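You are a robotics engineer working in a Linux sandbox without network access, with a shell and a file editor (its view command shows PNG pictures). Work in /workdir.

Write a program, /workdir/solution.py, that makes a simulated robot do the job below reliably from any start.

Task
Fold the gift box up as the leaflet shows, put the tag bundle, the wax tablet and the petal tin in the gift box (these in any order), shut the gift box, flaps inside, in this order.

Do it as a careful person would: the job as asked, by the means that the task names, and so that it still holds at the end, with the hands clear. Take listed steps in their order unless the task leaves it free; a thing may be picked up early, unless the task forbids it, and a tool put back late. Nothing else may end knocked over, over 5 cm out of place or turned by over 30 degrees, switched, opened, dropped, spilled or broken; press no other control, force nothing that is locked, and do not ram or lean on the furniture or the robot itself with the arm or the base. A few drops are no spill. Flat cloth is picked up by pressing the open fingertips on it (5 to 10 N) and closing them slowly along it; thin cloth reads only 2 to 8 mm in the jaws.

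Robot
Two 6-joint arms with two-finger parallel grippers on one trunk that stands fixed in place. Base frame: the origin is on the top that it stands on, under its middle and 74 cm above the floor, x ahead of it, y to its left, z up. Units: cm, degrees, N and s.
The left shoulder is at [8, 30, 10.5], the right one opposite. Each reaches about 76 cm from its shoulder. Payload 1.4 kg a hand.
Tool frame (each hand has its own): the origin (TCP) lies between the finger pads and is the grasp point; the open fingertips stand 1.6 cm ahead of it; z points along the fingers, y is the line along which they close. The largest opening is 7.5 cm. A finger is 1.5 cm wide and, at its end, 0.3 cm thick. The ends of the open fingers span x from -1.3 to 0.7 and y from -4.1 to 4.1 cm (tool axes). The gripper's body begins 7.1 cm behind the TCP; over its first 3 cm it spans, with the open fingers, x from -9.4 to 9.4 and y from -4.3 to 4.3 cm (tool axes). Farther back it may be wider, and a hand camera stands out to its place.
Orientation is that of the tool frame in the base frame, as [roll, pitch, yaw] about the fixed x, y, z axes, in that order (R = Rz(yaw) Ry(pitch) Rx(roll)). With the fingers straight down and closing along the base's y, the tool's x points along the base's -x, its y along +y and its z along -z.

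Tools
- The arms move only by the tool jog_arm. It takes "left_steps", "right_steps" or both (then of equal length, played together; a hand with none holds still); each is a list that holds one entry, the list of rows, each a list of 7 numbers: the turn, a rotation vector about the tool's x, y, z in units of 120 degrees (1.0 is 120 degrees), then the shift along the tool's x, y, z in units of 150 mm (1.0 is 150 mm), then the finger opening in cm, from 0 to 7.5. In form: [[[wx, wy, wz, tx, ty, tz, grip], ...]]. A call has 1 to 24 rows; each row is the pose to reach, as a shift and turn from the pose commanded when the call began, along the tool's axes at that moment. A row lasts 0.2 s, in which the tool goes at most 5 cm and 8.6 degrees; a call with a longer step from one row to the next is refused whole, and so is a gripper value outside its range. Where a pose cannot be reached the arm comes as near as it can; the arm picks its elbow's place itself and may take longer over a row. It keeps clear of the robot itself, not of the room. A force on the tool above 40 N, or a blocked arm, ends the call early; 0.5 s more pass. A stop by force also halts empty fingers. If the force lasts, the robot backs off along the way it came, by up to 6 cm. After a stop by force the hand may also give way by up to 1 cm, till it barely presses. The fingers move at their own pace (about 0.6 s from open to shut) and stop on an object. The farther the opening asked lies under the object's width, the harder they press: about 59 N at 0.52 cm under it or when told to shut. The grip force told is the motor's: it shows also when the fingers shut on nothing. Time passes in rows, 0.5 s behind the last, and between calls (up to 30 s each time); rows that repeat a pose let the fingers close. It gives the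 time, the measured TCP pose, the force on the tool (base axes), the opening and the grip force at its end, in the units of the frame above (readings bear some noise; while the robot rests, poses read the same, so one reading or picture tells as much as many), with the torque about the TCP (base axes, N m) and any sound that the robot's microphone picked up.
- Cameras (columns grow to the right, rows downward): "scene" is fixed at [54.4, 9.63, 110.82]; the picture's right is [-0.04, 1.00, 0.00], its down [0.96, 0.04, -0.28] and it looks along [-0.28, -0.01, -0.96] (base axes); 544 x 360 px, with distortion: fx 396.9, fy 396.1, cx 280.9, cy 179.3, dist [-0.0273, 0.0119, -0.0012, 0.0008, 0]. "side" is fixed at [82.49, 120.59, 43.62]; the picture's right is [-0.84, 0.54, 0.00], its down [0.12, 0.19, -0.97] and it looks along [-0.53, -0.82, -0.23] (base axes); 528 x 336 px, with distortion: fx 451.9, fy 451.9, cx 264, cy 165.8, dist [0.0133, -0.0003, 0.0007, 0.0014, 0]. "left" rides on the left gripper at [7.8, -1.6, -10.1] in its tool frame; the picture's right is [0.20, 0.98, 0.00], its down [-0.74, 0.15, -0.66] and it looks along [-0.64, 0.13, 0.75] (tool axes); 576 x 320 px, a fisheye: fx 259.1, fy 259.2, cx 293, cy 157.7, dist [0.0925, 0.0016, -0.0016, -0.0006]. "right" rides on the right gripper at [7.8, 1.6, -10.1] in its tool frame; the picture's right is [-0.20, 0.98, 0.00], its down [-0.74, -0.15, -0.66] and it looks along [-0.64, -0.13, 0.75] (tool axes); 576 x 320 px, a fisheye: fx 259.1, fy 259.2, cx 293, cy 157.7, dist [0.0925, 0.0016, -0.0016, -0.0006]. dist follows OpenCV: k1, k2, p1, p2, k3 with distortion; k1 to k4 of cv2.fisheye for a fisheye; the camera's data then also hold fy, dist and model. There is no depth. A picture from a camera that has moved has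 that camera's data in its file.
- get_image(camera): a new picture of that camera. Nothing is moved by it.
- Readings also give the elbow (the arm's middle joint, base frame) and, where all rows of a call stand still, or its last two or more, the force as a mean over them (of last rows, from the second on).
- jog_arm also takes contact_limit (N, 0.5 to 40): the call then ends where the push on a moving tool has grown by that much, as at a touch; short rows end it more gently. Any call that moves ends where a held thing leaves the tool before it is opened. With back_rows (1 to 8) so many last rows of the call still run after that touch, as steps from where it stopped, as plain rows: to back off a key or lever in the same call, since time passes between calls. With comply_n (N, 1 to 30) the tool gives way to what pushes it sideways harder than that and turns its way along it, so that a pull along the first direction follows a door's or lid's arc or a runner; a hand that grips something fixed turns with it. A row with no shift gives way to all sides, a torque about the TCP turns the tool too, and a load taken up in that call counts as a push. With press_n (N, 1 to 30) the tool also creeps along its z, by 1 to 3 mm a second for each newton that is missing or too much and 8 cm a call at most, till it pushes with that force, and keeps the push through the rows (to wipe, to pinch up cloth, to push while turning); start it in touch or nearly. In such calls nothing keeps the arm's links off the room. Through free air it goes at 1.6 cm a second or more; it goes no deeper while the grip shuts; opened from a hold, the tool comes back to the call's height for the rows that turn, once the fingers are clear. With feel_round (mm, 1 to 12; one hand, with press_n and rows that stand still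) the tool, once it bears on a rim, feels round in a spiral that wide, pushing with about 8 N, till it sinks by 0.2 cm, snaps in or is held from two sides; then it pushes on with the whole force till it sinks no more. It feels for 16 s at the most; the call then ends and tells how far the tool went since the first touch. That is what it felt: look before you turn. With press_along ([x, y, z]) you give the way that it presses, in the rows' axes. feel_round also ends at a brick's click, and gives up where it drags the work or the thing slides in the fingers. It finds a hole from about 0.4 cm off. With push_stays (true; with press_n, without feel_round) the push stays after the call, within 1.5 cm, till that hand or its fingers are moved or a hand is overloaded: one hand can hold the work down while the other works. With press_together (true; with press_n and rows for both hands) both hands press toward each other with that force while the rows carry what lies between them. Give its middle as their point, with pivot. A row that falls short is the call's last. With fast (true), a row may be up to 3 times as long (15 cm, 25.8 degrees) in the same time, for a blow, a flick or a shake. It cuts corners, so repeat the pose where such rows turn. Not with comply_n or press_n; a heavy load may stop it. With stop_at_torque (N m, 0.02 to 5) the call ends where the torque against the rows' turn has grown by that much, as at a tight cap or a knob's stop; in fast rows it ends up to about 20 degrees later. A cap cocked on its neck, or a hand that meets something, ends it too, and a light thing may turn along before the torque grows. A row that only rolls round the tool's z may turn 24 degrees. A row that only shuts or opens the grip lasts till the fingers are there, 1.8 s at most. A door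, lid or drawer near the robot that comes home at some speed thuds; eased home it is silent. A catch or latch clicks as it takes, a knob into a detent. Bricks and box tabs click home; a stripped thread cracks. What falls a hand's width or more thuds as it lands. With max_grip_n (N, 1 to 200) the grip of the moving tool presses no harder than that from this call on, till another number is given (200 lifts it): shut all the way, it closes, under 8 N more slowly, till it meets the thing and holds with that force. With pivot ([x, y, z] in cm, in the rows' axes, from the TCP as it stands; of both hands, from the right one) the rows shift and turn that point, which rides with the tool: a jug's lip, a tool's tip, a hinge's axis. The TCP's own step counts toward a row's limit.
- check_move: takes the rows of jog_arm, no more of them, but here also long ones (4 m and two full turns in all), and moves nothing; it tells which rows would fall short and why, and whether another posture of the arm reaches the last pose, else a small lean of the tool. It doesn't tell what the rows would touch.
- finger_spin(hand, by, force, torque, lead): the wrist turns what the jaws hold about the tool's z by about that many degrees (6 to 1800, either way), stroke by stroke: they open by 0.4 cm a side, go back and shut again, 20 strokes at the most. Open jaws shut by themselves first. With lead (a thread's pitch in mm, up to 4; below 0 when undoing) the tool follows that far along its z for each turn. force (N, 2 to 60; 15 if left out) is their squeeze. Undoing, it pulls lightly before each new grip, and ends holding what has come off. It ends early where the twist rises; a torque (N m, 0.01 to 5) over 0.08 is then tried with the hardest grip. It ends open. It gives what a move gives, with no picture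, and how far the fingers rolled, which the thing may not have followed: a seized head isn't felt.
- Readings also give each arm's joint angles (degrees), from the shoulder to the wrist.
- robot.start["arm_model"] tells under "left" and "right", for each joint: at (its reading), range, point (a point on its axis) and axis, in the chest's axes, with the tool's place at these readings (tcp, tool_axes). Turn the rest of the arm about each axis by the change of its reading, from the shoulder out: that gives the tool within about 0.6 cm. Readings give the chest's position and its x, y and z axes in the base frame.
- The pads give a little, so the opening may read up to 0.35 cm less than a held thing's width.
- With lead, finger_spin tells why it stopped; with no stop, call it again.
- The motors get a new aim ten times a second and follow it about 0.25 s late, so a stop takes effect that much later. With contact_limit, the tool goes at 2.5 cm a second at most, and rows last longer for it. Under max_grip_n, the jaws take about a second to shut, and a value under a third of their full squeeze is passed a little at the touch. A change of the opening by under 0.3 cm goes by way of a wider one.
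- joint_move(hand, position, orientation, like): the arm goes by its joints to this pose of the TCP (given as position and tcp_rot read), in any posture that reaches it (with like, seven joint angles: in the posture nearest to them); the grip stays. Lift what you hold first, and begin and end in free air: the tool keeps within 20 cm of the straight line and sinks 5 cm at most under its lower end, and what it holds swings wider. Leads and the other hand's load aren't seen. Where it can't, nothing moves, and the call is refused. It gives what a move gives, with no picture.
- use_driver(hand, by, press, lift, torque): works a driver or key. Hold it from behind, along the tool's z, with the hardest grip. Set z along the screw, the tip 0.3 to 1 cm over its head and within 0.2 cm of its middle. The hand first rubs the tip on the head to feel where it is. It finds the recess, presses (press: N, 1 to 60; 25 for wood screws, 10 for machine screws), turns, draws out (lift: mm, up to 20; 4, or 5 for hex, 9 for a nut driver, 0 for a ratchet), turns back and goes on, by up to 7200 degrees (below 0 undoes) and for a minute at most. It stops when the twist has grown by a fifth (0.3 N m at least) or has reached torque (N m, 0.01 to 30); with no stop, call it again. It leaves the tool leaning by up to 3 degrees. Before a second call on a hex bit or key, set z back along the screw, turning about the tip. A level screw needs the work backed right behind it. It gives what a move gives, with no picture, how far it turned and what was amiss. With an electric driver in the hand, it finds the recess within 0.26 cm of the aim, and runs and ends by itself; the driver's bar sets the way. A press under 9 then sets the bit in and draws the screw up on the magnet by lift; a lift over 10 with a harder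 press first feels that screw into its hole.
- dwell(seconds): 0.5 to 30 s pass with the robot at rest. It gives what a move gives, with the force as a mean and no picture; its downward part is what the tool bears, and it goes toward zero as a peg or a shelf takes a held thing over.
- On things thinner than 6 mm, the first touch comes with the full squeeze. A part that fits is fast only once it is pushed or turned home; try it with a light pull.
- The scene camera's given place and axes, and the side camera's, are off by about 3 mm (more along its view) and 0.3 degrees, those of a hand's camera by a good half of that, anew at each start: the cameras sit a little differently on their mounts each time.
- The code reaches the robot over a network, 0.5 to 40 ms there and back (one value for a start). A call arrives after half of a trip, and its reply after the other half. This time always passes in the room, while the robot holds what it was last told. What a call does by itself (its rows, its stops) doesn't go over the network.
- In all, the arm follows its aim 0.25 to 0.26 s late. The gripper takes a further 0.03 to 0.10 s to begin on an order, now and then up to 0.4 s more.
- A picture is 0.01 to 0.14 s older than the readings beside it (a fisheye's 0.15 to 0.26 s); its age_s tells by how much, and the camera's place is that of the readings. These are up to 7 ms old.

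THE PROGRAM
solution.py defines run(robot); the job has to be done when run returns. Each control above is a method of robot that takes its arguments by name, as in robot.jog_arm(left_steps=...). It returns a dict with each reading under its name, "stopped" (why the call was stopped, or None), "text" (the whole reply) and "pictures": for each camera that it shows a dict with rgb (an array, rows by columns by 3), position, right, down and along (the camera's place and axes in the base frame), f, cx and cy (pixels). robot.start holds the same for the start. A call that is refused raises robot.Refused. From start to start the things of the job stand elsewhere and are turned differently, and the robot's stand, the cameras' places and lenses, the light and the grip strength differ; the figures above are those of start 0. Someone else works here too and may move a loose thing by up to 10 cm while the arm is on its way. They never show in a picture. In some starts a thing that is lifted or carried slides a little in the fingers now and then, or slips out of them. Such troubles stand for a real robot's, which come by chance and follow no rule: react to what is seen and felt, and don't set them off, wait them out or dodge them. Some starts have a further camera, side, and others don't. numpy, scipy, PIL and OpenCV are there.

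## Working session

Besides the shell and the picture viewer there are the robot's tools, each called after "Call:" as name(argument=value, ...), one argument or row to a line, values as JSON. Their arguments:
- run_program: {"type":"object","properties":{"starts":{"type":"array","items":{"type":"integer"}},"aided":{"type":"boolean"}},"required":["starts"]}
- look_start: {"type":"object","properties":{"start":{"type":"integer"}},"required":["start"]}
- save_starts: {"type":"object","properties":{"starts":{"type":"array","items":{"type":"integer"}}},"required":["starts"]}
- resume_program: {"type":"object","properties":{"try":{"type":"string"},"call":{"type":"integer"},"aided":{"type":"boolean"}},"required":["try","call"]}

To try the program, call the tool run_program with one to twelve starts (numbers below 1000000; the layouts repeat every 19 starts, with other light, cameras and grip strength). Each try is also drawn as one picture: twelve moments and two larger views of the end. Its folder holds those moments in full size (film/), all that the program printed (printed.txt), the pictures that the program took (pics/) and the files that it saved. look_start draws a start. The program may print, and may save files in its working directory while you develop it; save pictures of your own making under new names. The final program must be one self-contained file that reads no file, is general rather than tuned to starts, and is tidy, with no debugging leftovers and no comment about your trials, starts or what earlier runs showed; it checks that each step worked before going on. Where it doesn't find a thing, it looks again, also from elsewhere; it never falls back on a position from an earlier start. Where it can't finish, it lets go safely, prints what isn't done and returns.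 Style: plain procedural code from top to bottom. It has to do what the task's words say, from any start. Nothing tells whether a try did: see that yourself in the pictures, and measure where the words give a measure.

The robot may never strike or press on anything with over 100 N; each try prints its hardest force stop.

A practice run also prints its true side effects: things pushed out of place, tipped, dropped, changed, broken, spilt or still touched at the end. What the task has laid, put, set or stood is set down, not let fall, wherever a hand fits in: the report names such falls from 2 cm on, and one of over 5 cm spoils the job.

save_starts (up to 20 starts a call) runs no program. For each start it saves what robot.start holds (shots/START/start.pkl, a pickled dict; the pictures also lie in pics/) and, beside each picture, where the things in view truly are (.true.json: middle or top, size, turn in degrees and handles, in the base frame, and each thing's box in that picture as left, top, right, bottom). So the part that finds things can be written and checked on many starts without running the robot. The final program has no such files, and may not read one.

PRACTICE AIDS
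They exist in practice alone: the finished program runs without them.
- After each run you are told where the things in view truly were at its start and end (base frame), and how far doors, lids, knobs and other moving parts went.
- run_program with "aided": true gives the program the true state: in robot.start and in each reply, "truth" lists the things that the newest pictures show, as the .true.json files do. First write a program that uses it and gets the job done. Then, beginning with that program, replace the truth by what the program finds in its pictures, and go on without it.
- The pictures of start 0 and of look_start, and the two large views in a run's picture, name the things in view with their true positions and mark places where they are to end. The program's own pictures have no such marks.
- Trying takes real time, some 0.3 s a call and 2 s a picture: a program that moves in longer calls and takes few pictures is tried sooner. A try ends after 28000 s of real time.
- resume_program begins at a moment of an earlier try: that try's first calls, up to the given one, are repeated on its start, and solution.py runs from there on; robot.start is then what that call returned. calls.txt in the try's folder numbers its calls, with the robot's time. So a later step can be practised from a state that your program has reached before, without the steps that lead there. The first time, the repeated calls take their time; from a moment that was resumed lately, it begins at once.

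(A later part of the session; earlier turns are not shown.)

```bash
cd /workdir && ls -la . src dev && wc -l src/* && cat src/a_geom.py src/b_arm.py
```

```text
.:
total 96
drwxr-xr-x 10 agent agent  4096 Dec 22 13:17 .
drwxr-xr-x 22 root  root   4096 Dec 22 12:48 ..
drwxr-xr-x  2 agent agent  4096 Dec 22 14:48 __pycache__
drwxr-xr-x  4 agent agent  4096 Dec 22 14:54 dev
drwxr-xr-x  2 agent agent  4096 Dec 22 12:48 pics
drwxr-xr-x 39 agent agent  4096 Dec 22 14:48 runs
drwxr-xr-x 21 agent agent  4096 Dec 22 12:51 shots
-rw-r--r--  1 agent agent 53698 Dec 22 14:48 solution.py
drwxr-xr-x  2 agent agent  4096 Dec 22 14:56 src
drwxr-xr-x  3 agent agent  4096 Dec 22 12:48 start0
drwxr-xr-x  2 agent agent  4096 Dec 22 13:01 v

dev:
total 144
drwxr-xr-x  4 agent agent 4096 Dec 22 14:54 .
drwxr-xr-x 10 agent agent 4096 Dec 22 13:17 ..
-rw-r--r--  1 agent agent 2507 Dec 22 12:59 ba.py
-rw-r--r--  1 agent agent 2164 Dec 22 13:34 begin.py
-rw-r--r--  1 agent agent 6094 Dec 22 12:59 box.py
-rw-r--r--  1 agent agent  808 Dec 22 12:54 cam.py
-rw-r--r--  1 agent agent 1326 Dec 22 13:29 dry.py
-rw-r--r--  1 agent agent  635 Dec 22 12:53 e1.py
-rw-r--r--  1 agent agent 1989 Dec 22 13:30 e10.py
-rw-r--r--  1 agent agent 1014 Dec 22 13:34 e11.py
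-rw-r--r--  1 agent agent 2264 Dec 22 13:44 e12.py
-rw-r--r--  1 agent agent 3178 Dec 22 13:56 e13.py
-rw-r--r--  1 agent agent 1696 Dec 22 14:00 e14.py
-rw-r--r--  1 agent agent 2448 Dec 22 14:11 e15.py
-rw-r--r--  1 agent agent 3021 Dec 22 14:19 e16.py
-rw-r--r--  1 agent agent 3019 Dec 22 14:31 e17.py
-rw-r--r--  1 agent agent 3087 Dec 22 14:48 e18.py
-rw-r--r--  1 agent agent 1324 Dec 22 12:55 e2.py
-rw-r--r--  1 agent agent  802 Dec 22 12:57 e3.py
-rw-r--r--  1 agent agent 1760 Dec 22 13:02 e4.py
-rw-r--r--  1 agent agent  994 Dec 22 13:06 e5.py
-rw-r--r--  1 agent agent 1532 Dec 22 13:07 e6.py
-rw-r--r--  1 agent agent 1467 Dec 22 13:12 e7.py
-rw-r--r--  1 agent agent 1084 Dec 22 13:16 e8.py
-rw-r--r--  1 agent agent  622 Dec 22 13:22 e9.py
-rw-r--r--  1 agent agent  771 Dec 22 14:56 lay.py
-rw-r--r--  1 agent agent 6794 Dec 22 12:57 lib0.py
-rwxr-xr-x  1 agent agent  641 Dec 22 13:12 mk.sh
-rw-r--r--  1 agent agent  870 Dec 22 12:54 mont.py
-rw-r--r--  1 agent agent  906 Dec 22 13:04 off.py
drwxr-xr-x  2 agent agent 4096 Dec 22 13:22 src_v1
drwxr-xr-x  2 agent agent 4096 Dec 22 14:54 src_v2
-rw-r--r--  1 agent agent  441 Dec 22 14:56 t.py
-rw-r--r--  1 agent agent  166 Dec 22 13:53 tl.py

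src:
total 84
drwxr-xr-x  2 agent agent  4096 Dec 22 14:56 .
drwxr-xr-x 10 agent agent  4096 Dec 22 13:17 ..
-rw-r--r--  1 agent agent  2532 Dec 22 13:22 a_geom.py
-rw-r--r--  1 agent agent 11200 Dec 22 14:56 b_arm.py
-rw-r--r--  1 agent agent 15106 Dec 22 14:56 c_see.py
-rw-r--r--  1 agent agent 11086 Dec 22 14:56 d_plan.py
-rw-r--r--  1 agent agent  5131 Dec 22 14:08 dbg.py
-rw-r--r--  1 agent agent 18933 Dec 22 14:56 f_fold.py
-rw-r--r--  1 agent agent  2947 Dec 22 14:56 g_job.py
   92 src/a_geom.py
  241 src/b_arm.py
  296 src/c_see.py
  221 src/d_plan.py
   69 src/dbg.py
  307 src/f_fold.py
   62 src/g_job.py
 1288 total
import itertools

import cv2
import numpy as np
from scipy.spatial import cKDTree
from scipy.spatial.distance import cdist
from scipy.spatial.transform import Rotation

HANDS = ("left", "right")
SIDE = {"left": 1, "right": -1}
OTHER = {"left": "right", "right": "left"}
NEAR = {1: "left", -1: "right"}
UP = np.array([0.0, 0.0, 1.0])

WORLD = {}  # the robot, its last readings, the box's pose and folds, the things on the table
ARM = {}    # for each hand: its geometry, its calibration and what it was last told


# ---------------------------------------------------------------- geometry

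def unit(v):
    v = np.asarray(v, float)
    return v / np.linalg.norm(v)


def pose(R, p):
    T = np.zeros(np.broadcast_shapes(np.shape(R)[:-2], np.shape(p)[:-1]) + (4, 4))
    T[..., :3, :3], T[..., :3, 3], T[..., 3, 3] = R, p, 1
    return T


def shifted(p):
    return pose(np.eye(3), p)


def turn(axis, degrees):
    x, y, z = unit(axis)
    K = np.array([[0, -z, y], [z, 0, -x], [-y, x, 0]])
    angle = np.radians(degrees)[..., None, None]
    return np.eye(3) + np.sin(angle) * K + (1 - np.cos(angle)) * (K @ K)


def about(point, axis, degrees):
    R = turn(axis, degrees)
    return pose(R, point - R @ np.asarray(point, float))


def nudge(x):
    """A motion given as three shifts in cm and a rotation vector in degrees."""
    return pose(cv2.Rodrigues(np.radians(x[3:6]))[0], x[:3])


def on_table(x, y, yaw):
    return pose(turn(UP, yaw), [x, y, 0])


def yaw_of(T):
    return np.degrees(np.arctan2(T[1, 0], T[0, 0]))


def inverse(T):
    return np.linalg.inv(T)


def apply(T, points):
    """Points carried by a pose, or by each of a row of poses."""
    points = np.asarray(points, float)
    if points.ndim == 1:
        return T[..., :3, :3] @ points + T[..., :3, 3]
    return points @ np.swapaxes(T[..., :3, :3], -1, -2) + T[..., None, :3, 3]


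def between(A, B):
    D = inverse(A) @ B
    return np.concatenate([D[..., :3, 3], Rotation.from_matrix(D[..., :3, :3]).as_rotvec(degrees=True)], -1)


def heading(azimuth, dip=0.0):
    a, d = np.radians([azimuth, dip])
    return np.array([np.cos(a) * np.cos(d), np.sin(a) * np.cos(d), -np.sin(d)])


def facing(z, x):
    """The orientation whose z is z and whose x is as near x as can be."""
    z = unit(z)
    x = unit(x - z * (z @ x))
    return np.column_stack([x, np.cross(z, x), z])


def placed(R, at, point):
    """The pose of orientation R that has its own `point` at `at`."""
    return pose(R, np.asarray(at, float) - R @ np.asarray(point, float))

# ---------------------------------------------------------------- the arms

JOINTS = [0, 1, 3, 4, 5, 6]
STIFFNESS = np.radians([80, 80, 80, 10, 10, 10])         # N m per degree of lag
FRICTION = np.array([0.42, 0.9, 0.9, 0.75, 0.62, 0.58])  # degrees that a joint trails its aim
DRAG = np.array([0, 0, 0, 0.7, 0, 0])                    # rows that it trails the others
SAG = np.array([0, 0.08, 0.28, 0.15, 0.15, 0])           # degrees per N m, unseen by the motors
SQUARE = np.array([0.0, 0, 90, 90, 90, 0])               # the posture with every axis along one of the base's
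LINK_MIDDLES = (np.eye(6) + np.eye(6, k=1))[:5] / 2
BORNE = np.triu(np.ones((6, 6))) * [0, 1.5, 1.0, 0.45, 0.4, 0.7]  # kg of each link that each joint bears
WIDE = 7.5
TIP = np.array([-0.1, 0.0, 1.6])


def set_up_arm(hand, start):
    model = start["arm_model"][hand]
    chest = pose(np.array(start["chest axes"]).T, start["chest position"])
    tool = pose(Rotation.from_matrix(np.array(model["tool_axes"]).T).as_matrix(), model["tcp"])
    ARM[hand] = arm = {
        "points": apply(chest, model["point"])[JOINTS],
        "axes": np.array([unit(chest[:3, :3] @ model["axis"][j]) for j in JOINTS]),
        "zero": np.array(model["at"])[JOINTS],
        "home": np.array(model["at"])[JOINTS],
        "range": np.array(model["range"])[JOINTS],
        "tool": chest @ tool,
        "push": np.zeros(3),
        "lead": np.zeros(6),
        "grip": WIDE,
        "told": read_pose(hand),
    }
    tool, points, axes = chain(hand, SQUARE)
    points[:, 1] = points[0, 1]
    arm.update(zero=SQUARE, tool=tool, points=points, axes=np.round(axes))
    arm["mount"] = inverse(read_pose(hand)) @ given_camera(start["pictures"][hand])
    arm["home load"] = weight_load(hand, arm["home"])
    arm["aim"] = read_joints(hand)
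    set_errors(hand, np.zeros(15))


def chain(hand, q):
    """Tool pose, joint points and joint axes of the ideal arm."""
    arm = ARM[hand]
    T, points, axes = np.eye(4), [], []
    for point, axis, angle in zip(arm["points"], arm["axes"], np.moveaxis(q - arm["zero"], -1, 0)):
        T = T @ about(point, axis, angle)
        points.append(apply(T, point))
        axes.append(T[..., :3, :3] @ axis)
    return T @ arm["tool"], np.stack(points, -2), np.stack(axes, -2)


def solve_chain(hand, T):
    """Joint angles of the ideal arm for the tool pose T. Out of reach, they lie beyond the joints' stops."""
    arm = ARM[hand]
    base, shoulder, elbow, bend, swivel, roll = arm["points"]
    wrist = np.r_[roll[:2], swivel[2]]
    upper, fore, short = (complex(v[2], v[0]) for v in (elbow - shoulder, bend - elbow, wrist - bend))
    D = T @ inverse(arm["tool"])
    x, y, z = np.moveaxis(apply(D, wrist) - base, -1, 0)
    swung = np.degrees(np.arctan2(y, x))
    M = turn(UP, -swung) @ D[..., :3, :3]
    pitch = np.arctan2(M[..., 0, 2], M[..., 2, 2])
    span = z + 1j * np.hypot(x, y) - complex(*(shoulder - base)[[2, 0]]) - short * np.exp(1j * pitch)
    cosine = (np.abs(span) ** 2 - abs(upper) ** 2 - abs(fore) ** 2) / (2 * abs(upper * fore))
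    third = np.where(cosine < 0.98, np.arccos(np.clip(cosine, -1, 1)), -2) - np.angle(fore / upper)
    second = np.angle(span / (upper + fore * np.exp(1j * third)))
    angles = np.stack([np.radians(swung), second, third, pitch - second - third,
                       -np.arcsin(np.clip(M[..., 1, 2], -1, 1)), np.arctan2(M[..., 1, 0], M[..., 1, 1])], -1)
    return SQUARE + np.degrees(angles) * np.sign(arm["axes"].sum(1))


def weight_load(hand, q):
    """Torque of the arm's own weight on each joint, N m."""
    T, points, axes = chain(hand, q)
    centres = np.concatenate([LINK_MIDDLES @ points, apply(T, [[-4, 0, -9]])], -2)
    moments = BORNE @ centres - BORNE.sum(1)[:, None] * points
    return 0.0981 * (moments[..., 0] * axes[..., 1] - moments[..., 1] * axes[..., 0])


def set_errors(hand, errors):
    """errors: six joint offsets, the tool's shift in the home posture, and the camera's slip on its mount."""
    arm = ARM[hand]
    arm["errors"] = errors
    arm["shift"] = chain(hand, arm["home"])[0][:3, 3] - chain(hand, arm["home"] + errors[:6])[0][:3, 3] + errors[6:9]


def unseen(hand, q):
    arm = ARM[hand]
    return arm["errors"][:6] + SAG * (weight_load(hand, q) - arm["home load"])


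def true_pose(hand, q):
    """Where the tool truly is when the motors read q."""
    return shifted(ARM[hand]["shift"]) @ chain(hand, q + unseen(hand, q))[0]


def joints_for(hand, T):
    """What the motors must read for the tool to be truly at T."""
    q = solve_chain(hand, shifted(-ARM[hand]["shift"]) @ T)
    return q - unseen(hand, q)


def room(hand, q):
    """Degrees from q to the nearest stop of a joint."""
    return np.minimum(q - ARM[hand]["range"][:, 0], ARM[hand]["range"][:, 1] - q).min(-1)


def read_pose(hand):
    readings = WORLD["readings"]
    R = Rotation.from_euler("xyz", readings[hand + "_tcp_rot"], degrees=True).as_matrix()
    return pose(R, readings[hand + "_position"])


def read_joints(hand):
    return solve_chain(hand, read_pose(hand))


def where(hand):
    return true_pose(hand, read_joints(hand))


def aimed(hand):
    return true_pose(hand, ARM[hand]["aim"])


def note(reply):
    WORLD["readings"].update(reply)
    return reply


def fill_in(paths, step, spin, least=1):
    """Poses along straight lines through the given ones, `step` cm and `spin` degrees apart at most, and how far along each is."""
    paths = np.array(paths)
    gaps = np.array([between(path[:-1], path[1:]) for path in paths])
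    sizes = np.maximum(np.linalg.norm(gaps[..., :3], axis=2) / step, np.linalg.norm(gaps[..., 3:], axis=2) / spin)
    counts = np.ceil(np.maximum(sizes.max(0), least) - 0.01).astype(int)
    parts = [(k, (i + 1) / count) for k, count in enumerate(counts) for i in range(count)]
    return [np.array([path[k] @ nudge(own[k] * t) for k, t in parts]) for path, own in zip(paths, gaps)], np.sum(parts, 1)


def levers(hand, q):
    """How far the fingertips go for a radian of each joint."""
    T, points, axes = chain(hand, q)
    return np.cross(axes, apply(T, TIP)[..., None, :] - points)


def play(rows, **options):
    """Run rows of joint angles, openings and pushes. Each joint is led by its friction and by the lag that gives the push."""
    told = []
    for hand, (qs, grips, pushes) in rows.items():
        arm = ARM[hand]
        leads = [arm["lead"]]
        for change in np.diff(qs, axis=0, prepend=[read_joints(hand)]):
            leads.append(np.clip(leads[-1] + 6 * change, -FRICTION, FRICTION))
        lags = (levers(hand, qs) * pushes[:, None]).sum(2) / 100 / STIFFNESS
        told.append([arm["told"], *chain(hand, qs + leads[1:] + lags + DRAG * np.diff(qs, axis=0, append=qs[-1:]))[0]])
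        arm.update(aim=qs[-1], lead=leads[-1], push=pushes[-1], grip=grips[-1])
    told, along = fill_in(told, 4.5, 7.5)
    for first in range(0, len(along), 24):
        steps, now = {}, slice(first, first + 24)
        for hand, poses in zip(rows, told):
            moves, grips = between(ARM[hand]["told"], poses[now]), rows[hand][1][np.ceil(along[now] - 1.001).astype(int)]
            steps[hand + "_steps"] = [np.c_[moves[:, 3:] / 120, moves[:, :3] / 15, grips].tolist()]
            ARM[hand]["told"] = poses[now][-1]
        reply = note(WORLD["robot"].jog_arm(**steps, **options))
        if reply["stopped"] or "short by" in reply["text"]:
            for hand in rows:
                ARM[hand].update(told=read_pose(hand), aim=read_joints(hand), lead=np.zeros(6), push=np.zeros(3))
            return False
    return True


def stop(T, grip, push=(0, 0, 0), step=2.0, **more):
    """A point of a hand's path: its pose, its opening, the force it exerts, and the cm a row on the way there."""
    return {"pose": T, "grip": grip, "push": np.array(push, float), "step": step, **more}


def here(hand):
    return stop(aimed(hand), ARM[hand]["grip"], ARM[hand]["push"])


def follow(paths, rest=0, **options):
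    """Move hands together in straight lines through the stops of their paths."""
    poses, grips, pushes, steps = (np.array([[point[key] for point in [here(hand)] + path] for hand, path in paths.items()])
                                   for key in ("pose", "grip", "push", "step"))
    ramps = np.maximum(1, np.linalg.norm(np.diff(pushes, axis=1), axis=2).max(0) / 5)
    poses, along = fill_in(poses, steps[:, 1:], 5, ramps)
    keep, marks, rows = np.minimum(np.arange(len(along) + rest), len(along) - 1), np.arange(grips.shape[1]), {}
    for k, hand in enumerate(paths):
        qs = joints_for(hand, poses[k][keep])
        if room(hand, qs).min() < 0:
            return False
        rows[hand] = (qs, np.interp(along[keep], marks, grips[k]),
                      np.array([np.interp(along[keep], marks, part) for part in pushes[k].T]).T)
    return play(rows, **options)


def missing_push(hand):
    """The force that would bring the fingertips from where they are to where they should be."""
    arms = levers(hand, ARM[hand]["aim"])
    softness = arms.T @ (arms / STIFFNESS[:, None]) * np.radians(0.01) + 0.08 * np.eye(3)
    return np.linalg.solve(softness, apply(aimed(hand), TIP) - apply(where(hand), TIP))


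def holds(hand, width):
    return width[0] < WORLD["readings"][hand + "_width"] < width[1]


def work(paths, **options):
    """Run paths side by side. A stop of the first may ask to `rest` some rows, `wait` some seconds, `insist` with up to
    so many N, or check the `width` that the jaws hold. False where a move is cut short or that check fails."""
    worker, first = next(iter(paths)), 0
    extra = {hand: np.zeros(3) for hand in paths}
    for last, point in enumerate(paths[worker], 1):
        if last < len(paths[worker]) and not {"rest", "insist"} & set(point):
            continue
        most = point.get("insist", 0)
        extra = {hand: more * most / max(most, np.linalg.norm(more), 1) for hand, more in extra.items()}
        parts = {hand: [dict(each, push=each["push"] + extra[hand]) for each in paths[hand][first:last]] for hand in paths}
        done = follow(parts, point.get("rest", 0), **options)
        tell("  %d" % last, *paths)  # DEV
        if not done or not holds(worker, point.get("width", (-9, 99))):
            return False
        if "wait" in point:
            note(WORLD["robot"].dwell(seconds=point["wait"]))
        extra = {hand: (more + missing_push(hand)) * (most > 0) for hand, more in extra.items()}
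        first = last
    return True


def swing(hand, way, grip, rest=1):
    """Move a hand by its joints through the postures of `way`."""
    way = np.array([ARM[hand]["aim"], *way])
    fine = np.vstack([np.linspace(a, b, 9) for a, b in zip(way, way[1:])])
    poses = chain(hand, fine)[0]
    gaps = between(poses[:-1], poses[1:])
    rows = np.r_[0, np.cumsum(np.maximum(np.linalg.norm(gaps[:, :3], axis=1) / 3, np.linalg.norm(gaps[:, 3:], axis=1) / 5.5))]
    count = int(rows[-1]) + 1
    times = np.r_[0.4, np.arange(1, count), count - 0.4, [count] * (rest + 1)] * rows[-1] / count
    qs = np.array([np.interp(times, rows, joint) for joint in fine.T]).T
    return play({hand: (qs, np.full(len(qs), float(grip)), np.zeros((len(qs), 3)))})
```

```bash
cd /workdir && cat src/c_see.py
```

```text
# ---------------------------------------------------------------- the box and the cameras

# The box's frame: origin under the middle of its floor, x to the front wall, y to the left side, z up.
CARD = 0.3
FRONT, FLANK, HEIGHT = 6.25, 9.15, 4.3
THINGS = {"tag bundle": (8.0, 4.8, 1.6), "wax tablet": (6.2, 3.8, 1.6), "petal tin": (4.6, 4.6, 1.7)}


def mirrored(half):
    return half + [(x, -y) for x, y in half[::-1]]


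def cut_pattern():
    """For each panel: its parent, a point and the direction of its crease, and its outline when flat."""
    panels = {
        "floor": (None, (0, 0), (1, 0), mirrored([(FRONT, FLANK), (-FRONT, FLANK)])),
        "front": ("floor", (FRONT, 0), (0, -1), mirrored([(10.55, 9.3), (FRONT, 9.3)])),
        "top": ("front", (10.55, 0), (0, -1), mirrored([(11.25, 8.85), (10.55, 8.85)])),
        "inner": ("top", (11.25, 0), (0, -1),
                  mirrored([(15.22, 3.4), (15.5, 3.6), (15.5, 6.5), (15.22, 6.7), (15.22, 8.65), (11.25, 8.85)])),
        "back": ("floor", (-FRONT, 0), (0, 1), mirrored([(-FRONT, 9.3), (-10.55, 9.3)])),
        "lid": ("back", (-10.55, 0), (0, 1), mirrored([(-10.55, 8.7), (-22.1, 8.7)])),
        "flap": ("lid", (-22.1, 0), (0, 1), mirrored([(-22.1, 8.1), (-25.48, 7.0)])),
    }
    for s in (1, -1):
        for name, parent, point, axis, outline in (
            ("side", "floor", (0, FLANK * s), (s, 0), [(5.9, FLANK), (5.9, 13.45), (-5.9, 13.45), (-5.9, FLANK)]),
            ("front ear", ("side", s), (5.9, 0), (0, -1), [(11.4, 9.6), (11.4, 12.2), (9.5, 13.2), (5.9, 13.2), (5.9, 9.6)]),
            ("back ear", ("side", s), (-5.9, 0), (0, 1), [(-5.9, 9.6), (-5.9, 13.2), (-9, 13.2), (-10.8, 12.2), (-10.8, 9.6)]),
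            ("wing", "lid", (0, 8.7 * s), (s, 0),
             [(-11.1, 8.7), (-11.8, 10.1), (-13.3, 11.35), (-15.2, 12.08), (-20.1, 12.08), (-21.25, 8.7)]),
        ):
            panels[name, s] = (parent, point, axis, [(x, y * s) for x, y in outline])
    return panels


PANELS = cut_pattern()


def panel_poses(folds):
    poses = {None: np.eye(4)}
    for name, (parent, point, axis, _) in PANELS.items():
        poses[name] = poses[parent] @ about([*point, CARD / 2], [*axis, 0], folds.get(name, 0))
    return poses


def panel_rim(outline, spacing=0.35):
    """Points round a flat panel, on its lower and then on its upper face."""
    outline = np.array(outline, float)
    ring = np.vstack([np.linspace(a, b, max(1, int(np.linalg.norm(b - a) / spacing)), endpoint=False)
                      for a, b in zip(outline, np.roll(outline, -1, 0))])
    return np.array([np.c_[ring, np.full(len(ring), z)] for z in (0, CARD)])


def panel_grid(outline):
    """Points all over a flat panel."""
    grid = np.stack(np.meshgrid(*map(np.arange, np.min(outline, 0), np.max(outline, 0), (0.7, 0.7))), -1).reshape(-1, 2)
    inside = [point for point in grid if cv2.pointPolygonTest(np.float32(outline), tuple(point), False) > 0]
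    return np.array([[x, y, CARD / 2] for x, y in [*inside, *panel_rim(outline)[0, :, :2]]])


RIMS = {name: panel_rim(panel[3]) for name, panel in PANELS.items()}
GRIDS = {name: panel_grid(panel[3]) for name, panel in PANELS.items()}


def box_rings(box, folds):
    poses = panel_poses(folds)
    return [ring for name in PANELS for ring in apply(box @ poses[name], RIMS[name])]


def given_camera(picture):
    R = np.column_stack([picture["right"], picture["down"], picture["along"]])
    return pose(Rotation.from_matrix(R).as_matrix(), picture["position"])


def camera_pose(picture):
    name = picture["camera"]
    if name in HANDS:
        return true_pose(name, picture["joints"]) @ ARM[name]["mount"] @ nudge(ARM[name]["errors"][9:])
    return given_camera(picture) @ nudge(WORLD["slip"][name])


def project(picture, camera, points):
    c = (np.asarray(points, float) - camera[:3, 3]) @ camera[:3, :3]
    k = picture.get("dist", np.zeros(5))
    if picture.get("model") == "fisheye":
        r = np.hypot(c[..., 0], c[..., 1]) + 1e-9
        t = np.arctan2(r, c[..., 2])
        t2 = np.minimum(t * t, 2.5)
        scale = t * (1 + t2 * (k[0] + t2 * (k[1] + t2 * (k[2] + t2 * k[3])))) / r
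        x, y = c[..., 0] * scale, c[..., 1] * scale
    else:
        a, b = c[..., 0] / c[..., 2], c[..., 1] / c[..., 2]
        r2 = np.minimum(a * a + b * b, 2.0)
        scale = 1 + r2 * (k[0] + r2 * (k[1] + r2 * k[4]))
        x = a * scale + 2 * k[2] * a * b + k[3] * (r2 + 2 * a * a)
        y = b * scale + k[2] * (r2 + 2 * b * b) + 2 * k[3] * a * b
    return np.stack([picture["f"] * x + picture["cx"], picture.get("fy", picture["f"]) * y + picture["cy"]], -1)


def sample(image, pixels):
    pixels = pixels.astype(np.float32)
    return cv2.remap(image, pixels[..., 0], pixels[..., 1], cv2.INTER_LINEAR, borderMode=cv2.BORDER_CONSTANT)


def develop(picture, camera):
    """Add to a picture what the measurements need: how green each pixel is, and the arm's posture."""
    smooth = cv2.GaussianBlur(picture["rgb"].astype(np.float32), (0, 0), 0.7)
    green = (smooth[..., 1] - smooth[..., 0]) / (smooth[..., 1] + smooth[..., 0] + 12)
    level = np.median(green[green > 0.12]) if (green > 0.12).any() else 1.0
    picture = dict(picture, camera=camera, smooth=smooth, green=np.clip(green / level, 0, 1).astype(np.float32))
    if camera in HANDS:
        tool = given_camera(picture) @ inverse(ARM[camera]["mount"])
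        picture["joints"] = solve_chain(camera, tool)
    picture["clear"] = not_robot(picture)
    return picture


def not_robot(picture):
    """1 on the pixels that the robot does not hide."""
    camera, mask = camera_pose(picture), np.ones(picture["green"].shape, np.float32)
    balls = np.vstack([MAST] + [arm_balls(hand, read_joints(hand), ARM[hand]["grip"]) for hand in HANDS if hand != picture["camera"]])
    circle = turn(UP, np.arange(0, 360, 30))[:, :, 0]
    for *centre, radius in balls:
        ray = centre - camera[:3, 3]
        if ray @ camera[:3, 2] > radius:
            ring = centre + (radius + 1.0) * circle @ facing(ray, camera[:3, 0]).T
            cv2.fillPoly(mask, [np.int32(project(picture, camera, ring))], 0)
    return mask


def look(camera):
    return develop(note(WORLD["robot"].get_image(camera=camera))["pictures"][camera], camera)


def silhouette(picture, camera, rings):
    """Which rim points lie on the box's outline in this picture, where, and the outline's normals there."""
    rows, columns = picture["green"].shape
    drawn = [project(picture, camera, ring) for ring in rings]
    mask = np.zeros((2 * rows, 2 * columns), np.uint8)
    for ring in drawn + [(a + b) / 2 for a, b in zip(drawn[::2], drawn[1::2])]:
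        cv2.fillPoly(mask, [np.round(ring * 16).astype(np.int32)], 255, shift=3)
    pixels = np.vstack(drawn)
    along = np.vstack([np.roll(ring, -1, 0) - ring for ring in drawn])
    normals = along[:, ::-1] * [1, -1] / (np.linalg.norm(along, axis=1, keepdims=True) + 1e-9)
    inside = sample(mask, 2 * (pixels[:, None] + np.array([-2.5, -0.9, 0.9, 2.5])[:, None] * normals[:, None])) > 127
    outward = (inside == [True, True, False, False]).all(1)
    inward = (inside == [False, False, True, True]).all(1)
    normals[inward] *= -1
    keep = (outward | inward) & (pixels > 6).all(1) & (pixels < [columns - 7, rows - 7]).all(1)
    return np.flatnonzero(keep), pixels[keep], normals[keep]


def find_edges(picture, camera, rings, reach):
    """Look across the expected outline, `reach` pixels each way, for the step from green to something lighter."""
    index, pixels, normals = silhouette(picture, camera, rings)
    if len(index) == 0:
        return index, pixels, normals
    offsets = np.arange(-reach - 3, reach + 3.01, 0.5)
    lines = pixels[:, None] + offsets[:, None] * normals[:, None]
    green, colour, offsets = sample(picture["green"], lines), sample(picture["smooth"], lines), offsets[6:-6]
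    contrast = np.linalg.norm(colour[:, 7:-5] - colour[:, 5:-7], axis=2)
    is_edge = (green[:, :-12] - green[:, 12:] > 0.5) & (colour[:, 12:].sum(2) > colour[:, :-12].sum(2))
    score = is_edge * contrast * np.exp(-0.5 * (offsets / reach) ** 2)
    best, each = np.clip(score.argmax(1), 1, len(offsets) - 2), np.arange(len(index))
    a, b, c = contrast[each, best - 1], contrast[each, best], contrast[each, best + 1]
    offset = offsets[best] + 0.5 * np.clip(0.5 * (a - c) / np.minimum(a - 2 * b + c, -1e-3), -1, 1)
    found = score.max(1) > 6
    return index[found], (pixels + offset[:, None] * normals)[found], normals[found]


def fit_outline(pictures, adopt, guess, prior, spread, reaches):
    """Tune values till the box's outline lies on its edges in the pictures. adopt(values) gives the box's rings."""
    values = np.array(guess, float)

    def misses(x):
        points = np.vstack(adopt(x))
        return np.concatenate([((project(picture, camera_pose(picture), points[index]) - pixels) * normals).sum(1)
                               for picture, (index, pixels, normals) in zip(pictures, edges)])

    for reach in reaches:
        rings = adopt(values)
        edges = [find_edges(p, camera_pose(p), rings, reach if p["camera"] in HANDS else max(2, reach // 3)) for p in pictures]
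        miss = misses(values)
        J = np.array([(misses(values + 0.01 * e) - miss) / 0.01 for e in np.eye(len(values))]).T
        change = np.zeros(len(values))
        for _ in range(5):
            weight = 0.25 / (1 + ((miss + J @ change) / (reach / 4)) ** 2) ** 2 * (3 / reach) ** 2
            H = J.T @ (J * weight[:, None]) + np.diag(spread ** -2.0)
            change = -np.linalg.solve(H, J.T @ (weight * miss) + (values - prior) / spread ** 2)
        values += change
    adopt(values)
    return values, np.sqrt(np.diag(np.linalg.inv(H))), int((np.abs(miss + J @ change) < 1.2).sum())


def blank_template(scale):
    """The flat blank from above, `scale` pixels a cm: 1 on the card, -1 in a band round it. Its origin is at the middle."""
    size = int(32 * scale)
    card = np.zeros((2 * size + 1, 2 * size + 1), np.uint8)
    for panel in PANELS.values():
        cv2.fillPoly(card, [np.round((np.array(panel[3]) * scale + size) * 16).astype(np.int32)], 1, shift=4)
    band = cv2.distanceTransform(1 - card, cv2.DIST_L2, 3) < 3 * scale
    return (2.0 * card - band).astype(np.float32), size


def evidence(picture):
    """1 where the picture shows card, -1 where it shows something else, 0 where a dark hand may hide either."""
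    light = picture["smooth"].sum(2)
    is_card = picture["green"] > 0.5
    lighter = light > (np.median(light[is_card]) if is_card.any() else 0)
    return np.where(is_card, 1.0, -1.0 * lighter).astype(np.float32)


def search_blank(picture):
    """Place and heading of the flat blank in a picture from above, and how well it matches."""
    x, y = np.meshgrid(np.arange(-32, 80, 0.5), np.arange(-70, 70, 0.5))
    above = sample(evidence(picture), project(picture, camera_pose(picture), np.stack([x, y, 0 * x + CARD], -1)))
    template, size = blank_template(2)
    best = (-np.inf, None)
    for yaw in range(-180, 180, 3):
        turned = cv2.warpAffine(template, cv2.getRotationMatrix2D((size, size), -yaw, 1), template.shape)
        _, score, _, (i, j) = cv2.minMaxLoc(cv2.matchTemplate(above, turned, cv2.TM_CCORR))
        if score > best[0]:
            best = (score, np.array([x[0, i + size], y[j + size, 0], yaw]))
    return best[1], best[0] / np.abs(template).sum()


def rough_wrist_offsets(hand, pictures):
    """The wrist's offsets that lay the blank best over its area in the pictures."""
    template, size = blank_template(1)
    j, i = np.nonzero(template)
    points, signs = apply(WORLD["box"], np.c_[i - size, j - size, 0 * i + CARD]), template[j, i]
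    maps = [cv2.GaussianBlur(evidence(p), (0, 0), 4) for p in pictures]

    def overlap(offsets):
        set_errors(hand, np.r_[0, 0, 0, offsets, np.zeros(9)])
        seen = [sample(m, project(p, camera_pose(p), points)[None])[0] for p, m in zip(pictures, maps)]
        return sum(s @ signs / (np.abs(s).sum() + 1) for s in seen)

    best = np.zeros(3)
    for stride in (4, 4, 2, 2, 1, 1, 0.5):
        best = max((best + stride * (np.array(d) - 1) for d in np.ndindex(3, 3, 3)), key=overlap)
    return np.r_[0, 0, 0, best, np.zeros(9)]


ERROR_SPREAD = np.r_[0.4, 0.4, 0.4, 4, 2, 4, [0.35] * 3, [0.15] * 6]


def fit_calibration(pictures):
    """Find both arms' errors, the scene camera's slip and the blank's pose from pictures of the flat blank."""
    def adopt(x):
        set_errors("left", x[:15])
        set_errors("right", x[15:30])
        WORLD["slip"]["scene"] = x[30:36]
        WORLD["box"] = on_table(*x[36:])
        return box_rings(WORLD["box"], {})

    place = np.r_[WORLD["box"][:2, 3], yaw_of(WORLD["box"])]
    rough = [rough_wrist_offsets(hand, [p for p in pictures if p["camera"] == hand]) for hand in HANDS]
    spread = np.r_[ERROR_SPREAD, ERROR_SPREAD, 0.3, 0.3, 0.6, [0.3] * 3, 3, 3, 5]
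    return fit_outline(pictures, adopt, np.r_[rough[0], rough[1], np.zeros(6), place], np.r_[np.zeros(36), place],
                       spread, (24, 16, 12, 8, 5, 3, 3))

def from_above(picture, image, frame, xs, ys):
    """An image of the picture, resampled on a grid of a frame's x-y plane."""
    x, y = np.meshgrid(xs, ys)
    return sample(image, project(picture, camera_pose(picture), apply(frame, np.stack([x, y, 0 * x], -1))))


def find_table(picture):
    """The table's front edge as a frame whose x points off the table, and whether floor is seen beyond each of its sides."""
    grid = np.arange(-80, 80.01, 0.25)
    colour = from_above(picture, picture["smooth"], np.eye(4), grid, grid)
    card = from_above(picture, picture["green"], np.eye(4), grid, grid) > 0.2
    tint = (colour[..., 0] - colour[..., 2]) / (colour[..., 0] + colour[..., 2] + 10)
    around = (cv2.dilate(np.uint8(card), np.ones((41, 41))) > 0) & ~card
    usable = cv2.erode(~card * from_above(picture, picture["clear"], np.eye(4), grid, grid), np.ones((3, 3)))
    unlike = np.clip((tint - np.median(tint[around])) / 0.16, 0, 1)
    maps = np.float32(np.dstack([usable * unlike, usable * (1 - unlike)]))

    def turned(yaw):
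        return cv2.warpAffine(maps, cv2.getRotationMatrix2D((len(grid) // 2,) * 2, float(yaw), 1), maps.shape[:2])

    def edge_at(yaw, width):
        floor, top = np.moveaxis(turned(yaw), 2, 0)
        steps = (top[:, :-2 * width] * floor[:, 2 * width:] - floor[:, :-2 * width] * top[:, 2 * width:]).sum(0)
        steps[grid[width:-width] < max(15, heading(yaw) @ WORLD["box"][:3, 3] - 5)] = 0
        return steps.max(), yaw, grid[width + steps.argmax()]

    yaw = max(edge_at(yaw_of(WORLD["box"]) + change, 5) for change in range(-60, 61, 2))[1]
    _, yaw, distance = max(edge_at(yaw + change, 2) for change in np.arange(-2.5, 2.6, 0.25))
    floor = turned(yaw)[:, (grid > distance - 45) & (grid < distance - 3), 0] > 0.8
    is_open = {s: floor[s * grid > 25].sum() / 16 > 180 for s in (1, -1)}
    distance -= 2.5 * max(0, heading(yaw) @ picture["position"] - distance) / picture["position"][2]
    return on_table(*distance * heading(yaw)[:2], yaw), is_open
```

```bash
cd /workdir && cat src/d_plan.py src/e_*.py 2>/dev/null
```

```text
# ---------------------------------------------------------------- keeping clear

EASY, IMPOSSIBLE = 2.2, 10.0  # costs of plans

# Balls (x, y, z, radius) that fill a finger (y from its pad outward) and the rest of a hand, in the tool's frame.
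FINGER = np.array([[-0.1, 0.2, 1.1, 0.5], [-0.6, 0.3, -0.2, 0.8], [-0.5, 0.5, -1.8, 1.0], [-2.2, 0.5, -1.9, 1.0],
                   [-0.8, 1.0, -4.2, 1.4], [-3.6, 0.9, -3.8, 1.3], [-6.0, 0.7, -5.1, 1.3], [-8.5, 0.5, -5.9, 1.2],
                   [-1.0, 0.6, -6.3, 1.6]])
PALM = np.array([[-0.6, -3, -8, 1.5], [-0.6, 3, -8, 1.5], [-0.6, 0, -8, 1.5], [-8, -3, -8, 1.5], [-8, 3, -8, 1.5],
                 [-8, 0, -8.3, 1.8], [-4.4, -3, -8, 1.5], [-4.4, 3, -8, 1.5], [-4.4, 0, -10.5, 3], [-4.4, 0, -13.5, 3],
                 [-4.4, 0, -16.7, 3.6], [1, 0, -11.3, 0.9], [3.2, 0, -11.3, 1.1], [5.5, 0, -11.3, 1.3]])
MAST = np.array([[0, 0, 1.5, 4.4], [0, 0, 6, 3]] + [[-0.243 * z, 0, 8 + z, 1.8] for z in range(2, 50, 3)])
LINKS = [(0, -0.8, 4), (0, 1, 4)] + [(1, t, 3.4) for t in (0.2, 0.4, 0.6, 0.8)] + [(2, 0, 4.5)] \
    + [(2, t, 4) for t in (0.2, 0.4, 0.6, 0.8)] + [(3, 0, 3.7)]


def carried(T, balls):
    centres = apply(T, balls[..., :3])
    return np.concatenate([centres, np.broadcast_to(balls[..., 3:], centres.shape[:-1] + (1,))], -1)


def hand_balls(hand, grip):
    """The fingers' balls, from the tips back and in pairs, then the rest of the hand's."""
    fingers = np.stack([FINGER, FINGER * [1, -1, 1, 1]], 1).reshape(-1, 4)
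    shut = np.vstack([fingers, PALM, [8.3, -1.6 * SIDE[hand], -10.8, 1.7]])
    outward = np.zeros_like(shut)
    outward[:len(fingers), 1] = np.sign(fingers[:, 1]) / 2
    return shut + np.multiply.outer(grip, outward)


def arm_balls(hand, q, grip, truly=True):
    """Balls that fill the hand and then the arm, where they truly are or where the motors think they are."""
    T, points, axes = chain(hand, q + truly * unseen(hand, q))
    centres = np.stack([points[..., j, :] * (1 - t) + points[..., j + 1, :] * t for j, t, _ in LINKS] + [points[..., 4, :]], -2)
    radii = np.broadcast_to([[r] for _, _, r in LINKS] + [[3.3]], centres.shape[:-1] + (1,))
    balls = np.concatenate([carried(T, hand_balls(hand, grip)), np.concatenate([centres, radii], -1)], -2)
    return balls + truly * np.r_[ARM[hand]["shift"], 0]


HAND = 2 * len(FINGER) + len(PALM) + 1


def gap(a, b):
    """The least distance between two sets of balls."""
    a, b = np.reshape(a, (-1, 4)), np.reshape(b, (-1, 4))
    return (cdist(a[:, :3], b[:, :3]) - a[:, 3:] - b[:, 3]).min(initial=99.0)


def self_gap(hand, q, grip):
    balls = arm_balls(hand, np.atleast_2d(q), grip, False)
    own = np.linalg.norm(balls[:, :HAND, None, :3] - balls[:, None, HAND:HAND + 7, :3], axis=3)
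    return min(gap(balls, MAST), (own - balls[:, :HAND, None, 3] - balls[:, None, HAND:HAND + 7, 3]).min())


def box_points(box, folds):
    """Points all over the card, panel by panel."""
    poses = panel_poses(folds)
    return {name: apply(box @ poses[name], GRIDS[name]) for name in PANELS}


def box_shape(changes=None, touched=(), box=None):
    """The box, with some folds changed, as an obstacle: all of it for a hand, less the touched panels for its fingers."""
    points = box_points(WORLD["box"] if box is None else box, {**WORLD["folds"], **(changes or {})})
    untouched = [points[name] for name in points if name not in touched]
    return cKDTree(np.vstack(list(points.values()))), np.vstack(untouched + [-99 * UP])


def swept(folds, touched=()):
    """The shape that the box sweeps on its way through folds."""
    shapes = [box_shape(each, touched) for each in folds]
    return cKDTree(np.unique(np.vstack([tree.data for tree, _ in shapes]), axis=0)), np.unique(np.vstack([rest for _, rest in shapes]), axis=0)


def finger_gap(T, grip, points):
    x, y, z = apply(inverse(T), points).T
    y = np.abs(y) - grip / 2
    thickness = np.minimum(0.76 - 0.29 * z, 2.2)
    slope = 0.75 * (z - np.interp(x, [-9.4, -6, -4, -2, -0.7, 0.7], [-5, -3.9, -2.4, 0, 1.6, 3.4]))
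    return np.max([-y, y - thickness, x - 0.6, -9.4 - x, z - 1.6, -7.1 - z, slope], axis=0).min()


def filling(name):
    """Balls that fill a thing, in its own frame."""
    length, width, height = THINGS[name]
    spots = [(x, y) for x in np.linspace(-1, 1, 5) * (length / 2 - 0.9) for y in np.linspace(-1, 1, 3) * (width / 2 - 0.9)]
    return np.array([[x, y, height - 0.9, 1.0] for x, y in spots if length > width or np.hypot(x, y) < width / 2 - 0.6])


def thing_balls(but=()):
    """Balls that fill the things and the plates that the arms stand on."""
    plates = [[*(ARM[hand]["points"][0][:2] + [0, y]), -4.5, 5.5] for hand in HANDS for y in (-7.5, -4, 4, 7.5)]
    return np.vstack([plates] + [carried(T, filling(name)) for name, T in WORLD["things"].items() if name not in but])


def box_gap(shape, balls):
    return min(9, (shape[0].query(balls[:, :3], distance_upper_bound=9)[0] - balls[:, 3]).min())


def margins(hand, path, qs):
    """How much room a path leaves to each kind of obstacle, in units of what is just comfortable; the quick checks come first."""
    grip, thing = np.array([point["grip"] for point in path]), path[0].get("thing")
    yield "joints", min(room(hand, qs).min() - 2, 100 - np.abs(np.diff(qs, axis=0)).max(initial=0)) / 8
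    balls = arm_balls(hand, qs, grip)
    ahead, aside, height = np.moveaxis(apply(inverse(WORLD["table"]), balls[..., :3]), -1, 0)
    yield "table", (np.maximum(ahead, height) - balls[..., 3])[:, 4:HAND].min() / 0.7
    behind, right, left = WORLD["bounds"]
    yield "walls", (np.min([ahead + height / 2 - behind, aside - right, left - aside], axis=0) - balls[..., 3]).min()
    yield "itself", (self_gap(hand, qs, grip) - 1) / 1.5
    yield "things", gap(balls[:, :HAND], thing_balls([thing])) / 0.8
    shaped = [(point, own[len(FINGER) * 2:]) for point, own in zip(path, balls) if "shape" in point]
    yield "palm", min([box_gap(point["shape"], own) for point, own in shaped] + [9])
    yield "fingers", min([finger_gap(point["pose"], point["grip"], point["shape"][1]) for point, _ in shaped] + [9]) / 0.4
    loads = [(point["shape"], own, carried(point["load"], filling(thing))) for point, own in shaped if "load" in point]
    yield "load", min([min(box_gap(shape, load), gap(load, [*MAST, own[len(PALM) + 1]]) / 4) for shape, own, load in loads] + [9]) / 0.3


def strain(margin):
    return np.exp(-max(margin, -3)) + IMPOSSIBLE * (margin < 0)


def path_joints(hand, path):
    return joints_for(hand, np.array([point["pose"] for point in path]))


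def shortlist(hand, options, count):
    """The best few of the possible (cost, path) options, with what they cost once their lack of room is counted."""
    best = []
    for cost, path in sorted(options, key=lambda option: option[0]):
        limit = best[-1][0] if len(best) == count else IMPOSSIBLE
        if cost > limit:
            break
        for _, margin in margins(hand, path, path_joints(hand, path)):
            cost += strain(margin)
            if cost > limit:
                break
        else:
            best = sorted(best + [(cost, path)], key=lambda option: option[0])[:count]
    return best


def both_ways(hand, path):
    """An arm's balls at each stop of a path: where they truly are, and where the motors think they are."""
    return np.array([arm_balls(hand, path_joints(hand, path), np.array([point["grip"] for point in path]), truly) for truly in (True, False)])


def arms_gap(first, second):
    """The least gap between two arms; paths of the same length are run side by side."""
    if first.shape == second.shape:
        return min(gap(a, b) for a, b in zip(np.concatenate(first), np.concatenate(second)))
    return min(gap(a, b) for a, b in zip(first, second))


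def choose(options):
    """The pair of paths, one of each hand's options, that leaves most room, and its cost."""
    lists, best = [], (np.inf, None)
    for hand, count in zip(options, (24, 150)):
        lists.append([(cost, path, both_ways(hand, path)) for cost, path in shortlist(hand, options[hand], count)])
        if not lists[-1]:
            return best
    for first, second in sorted(itertools.product(*lists), key=lambda pair: pair[0][0] + pair[1][0]):
        if first[0] + second[0] > best[0] - 0.1:
            break
        cost = first[0] + second[0] + strain((arms_gap(first[2], second[2]) - 1) / 2)
        if cost < best[0]:
            best = (cost, dict(zip(options, (first[1], second[1]))))
    return best


def cheapest(plans):
    """The first easy one of the (cost, plan) pairs, or else the best."""
    best = (np.inf, None)
    for count, plan in enumerate(plans):
        best = min(best, plan, key=lambda option: option[0])
        if best[0] < min(EASY + 0.15 * count, IMPOSSIBLE):
            break
    return best


def reach(hand, goal):
    """Swing a hand through free air to a stop, by the shortest way found that keeps clear."""
    first, last, grip = ARM[hand]["aim"], joints_for(hand, goal["pose"]), max(goal["grip"], ARM[hand]["grip"])
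    if np.abs(first - last).max() < 0.5 and goal["grip"] == ARM[hand]["grip"]:
        return True
    other, shape, chance = both_ways(OTHER[hand], [here(OTHER[hand])]), box_shape(), np.random.default_rng(0)

    def leeway(qs):
        path = [stop(T, grip, shape=shape) for T in true_pose(hand, qs)]
        for name, margin in margins(hand, path, qs):
            yield margin / {"joints": 1, "walls": 1, "fingers": 4}.get(name, 2)
        yield (arms_gap(both_ways(hand, path), other) - 1) / 2

    def cost_of(way, limit):
        way = [first, *way]
        qs = np.vstack([np.linspace(a, b, 2 + int(np.abs((b - a) * [1, 1, 1, 0.7, 0.6, 0.4]).max() / 4)) for a, b in zip(way, way[1:])])
        cost = len(qs) / 80
        for margin, allowance in zip(leeway(qs), allowances):
            cost += strain(margin + allowance)
            if cost > limit:
                break
        return cost

    allowances = [max(0, 0.1 - min(ends)) for ends in zip(leeway(first[None]), leeway(last[None]))]
    raised = [[joints_for(hand, shifted(height * UP) @ true_pose(hand, q)) for q in (first, last)] for height in (5, 10, 16)]
    ways = [[last]] + [way + [last] for a, b in raised for way in ([a], [b], [a, b], [a, ARM[hand]["home"], b])]
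    ways += [[(first + last) / 2 + chance.normal([0, -5, -15, 0, 0, 0], [20, 12, 15, 20, 15, 25]), last] for _ in range(200)]
    best = (np.inf, None)
    for count, way in enumerate(ways):
        best = min(best, (cost_of(way, best[0]), way), key=lambda option: option[0])
        if best[0] < min(1.5 + count / 12, IMPOSSIBLE):
            break
    if best[0] > 4: print("   reach", hand, "%.1f" % best[0])  # DEV
    if not swing(hand, best[1], goal["grip"]):
        return False
    miss = between(chain(hand, last)[0], read_pose(hand))
    if np.linalg.norm(miss[:3]) > 0.5 or np.linalg.norm(miss[3:]) > 2:
        print("   resync", hand, miss)  # DEV
        ARM[hand]["told"] = ARM[hand]["told"] @ nudge(miss)
        return follow({hand: [goal]}, rest=1)
    return True
```

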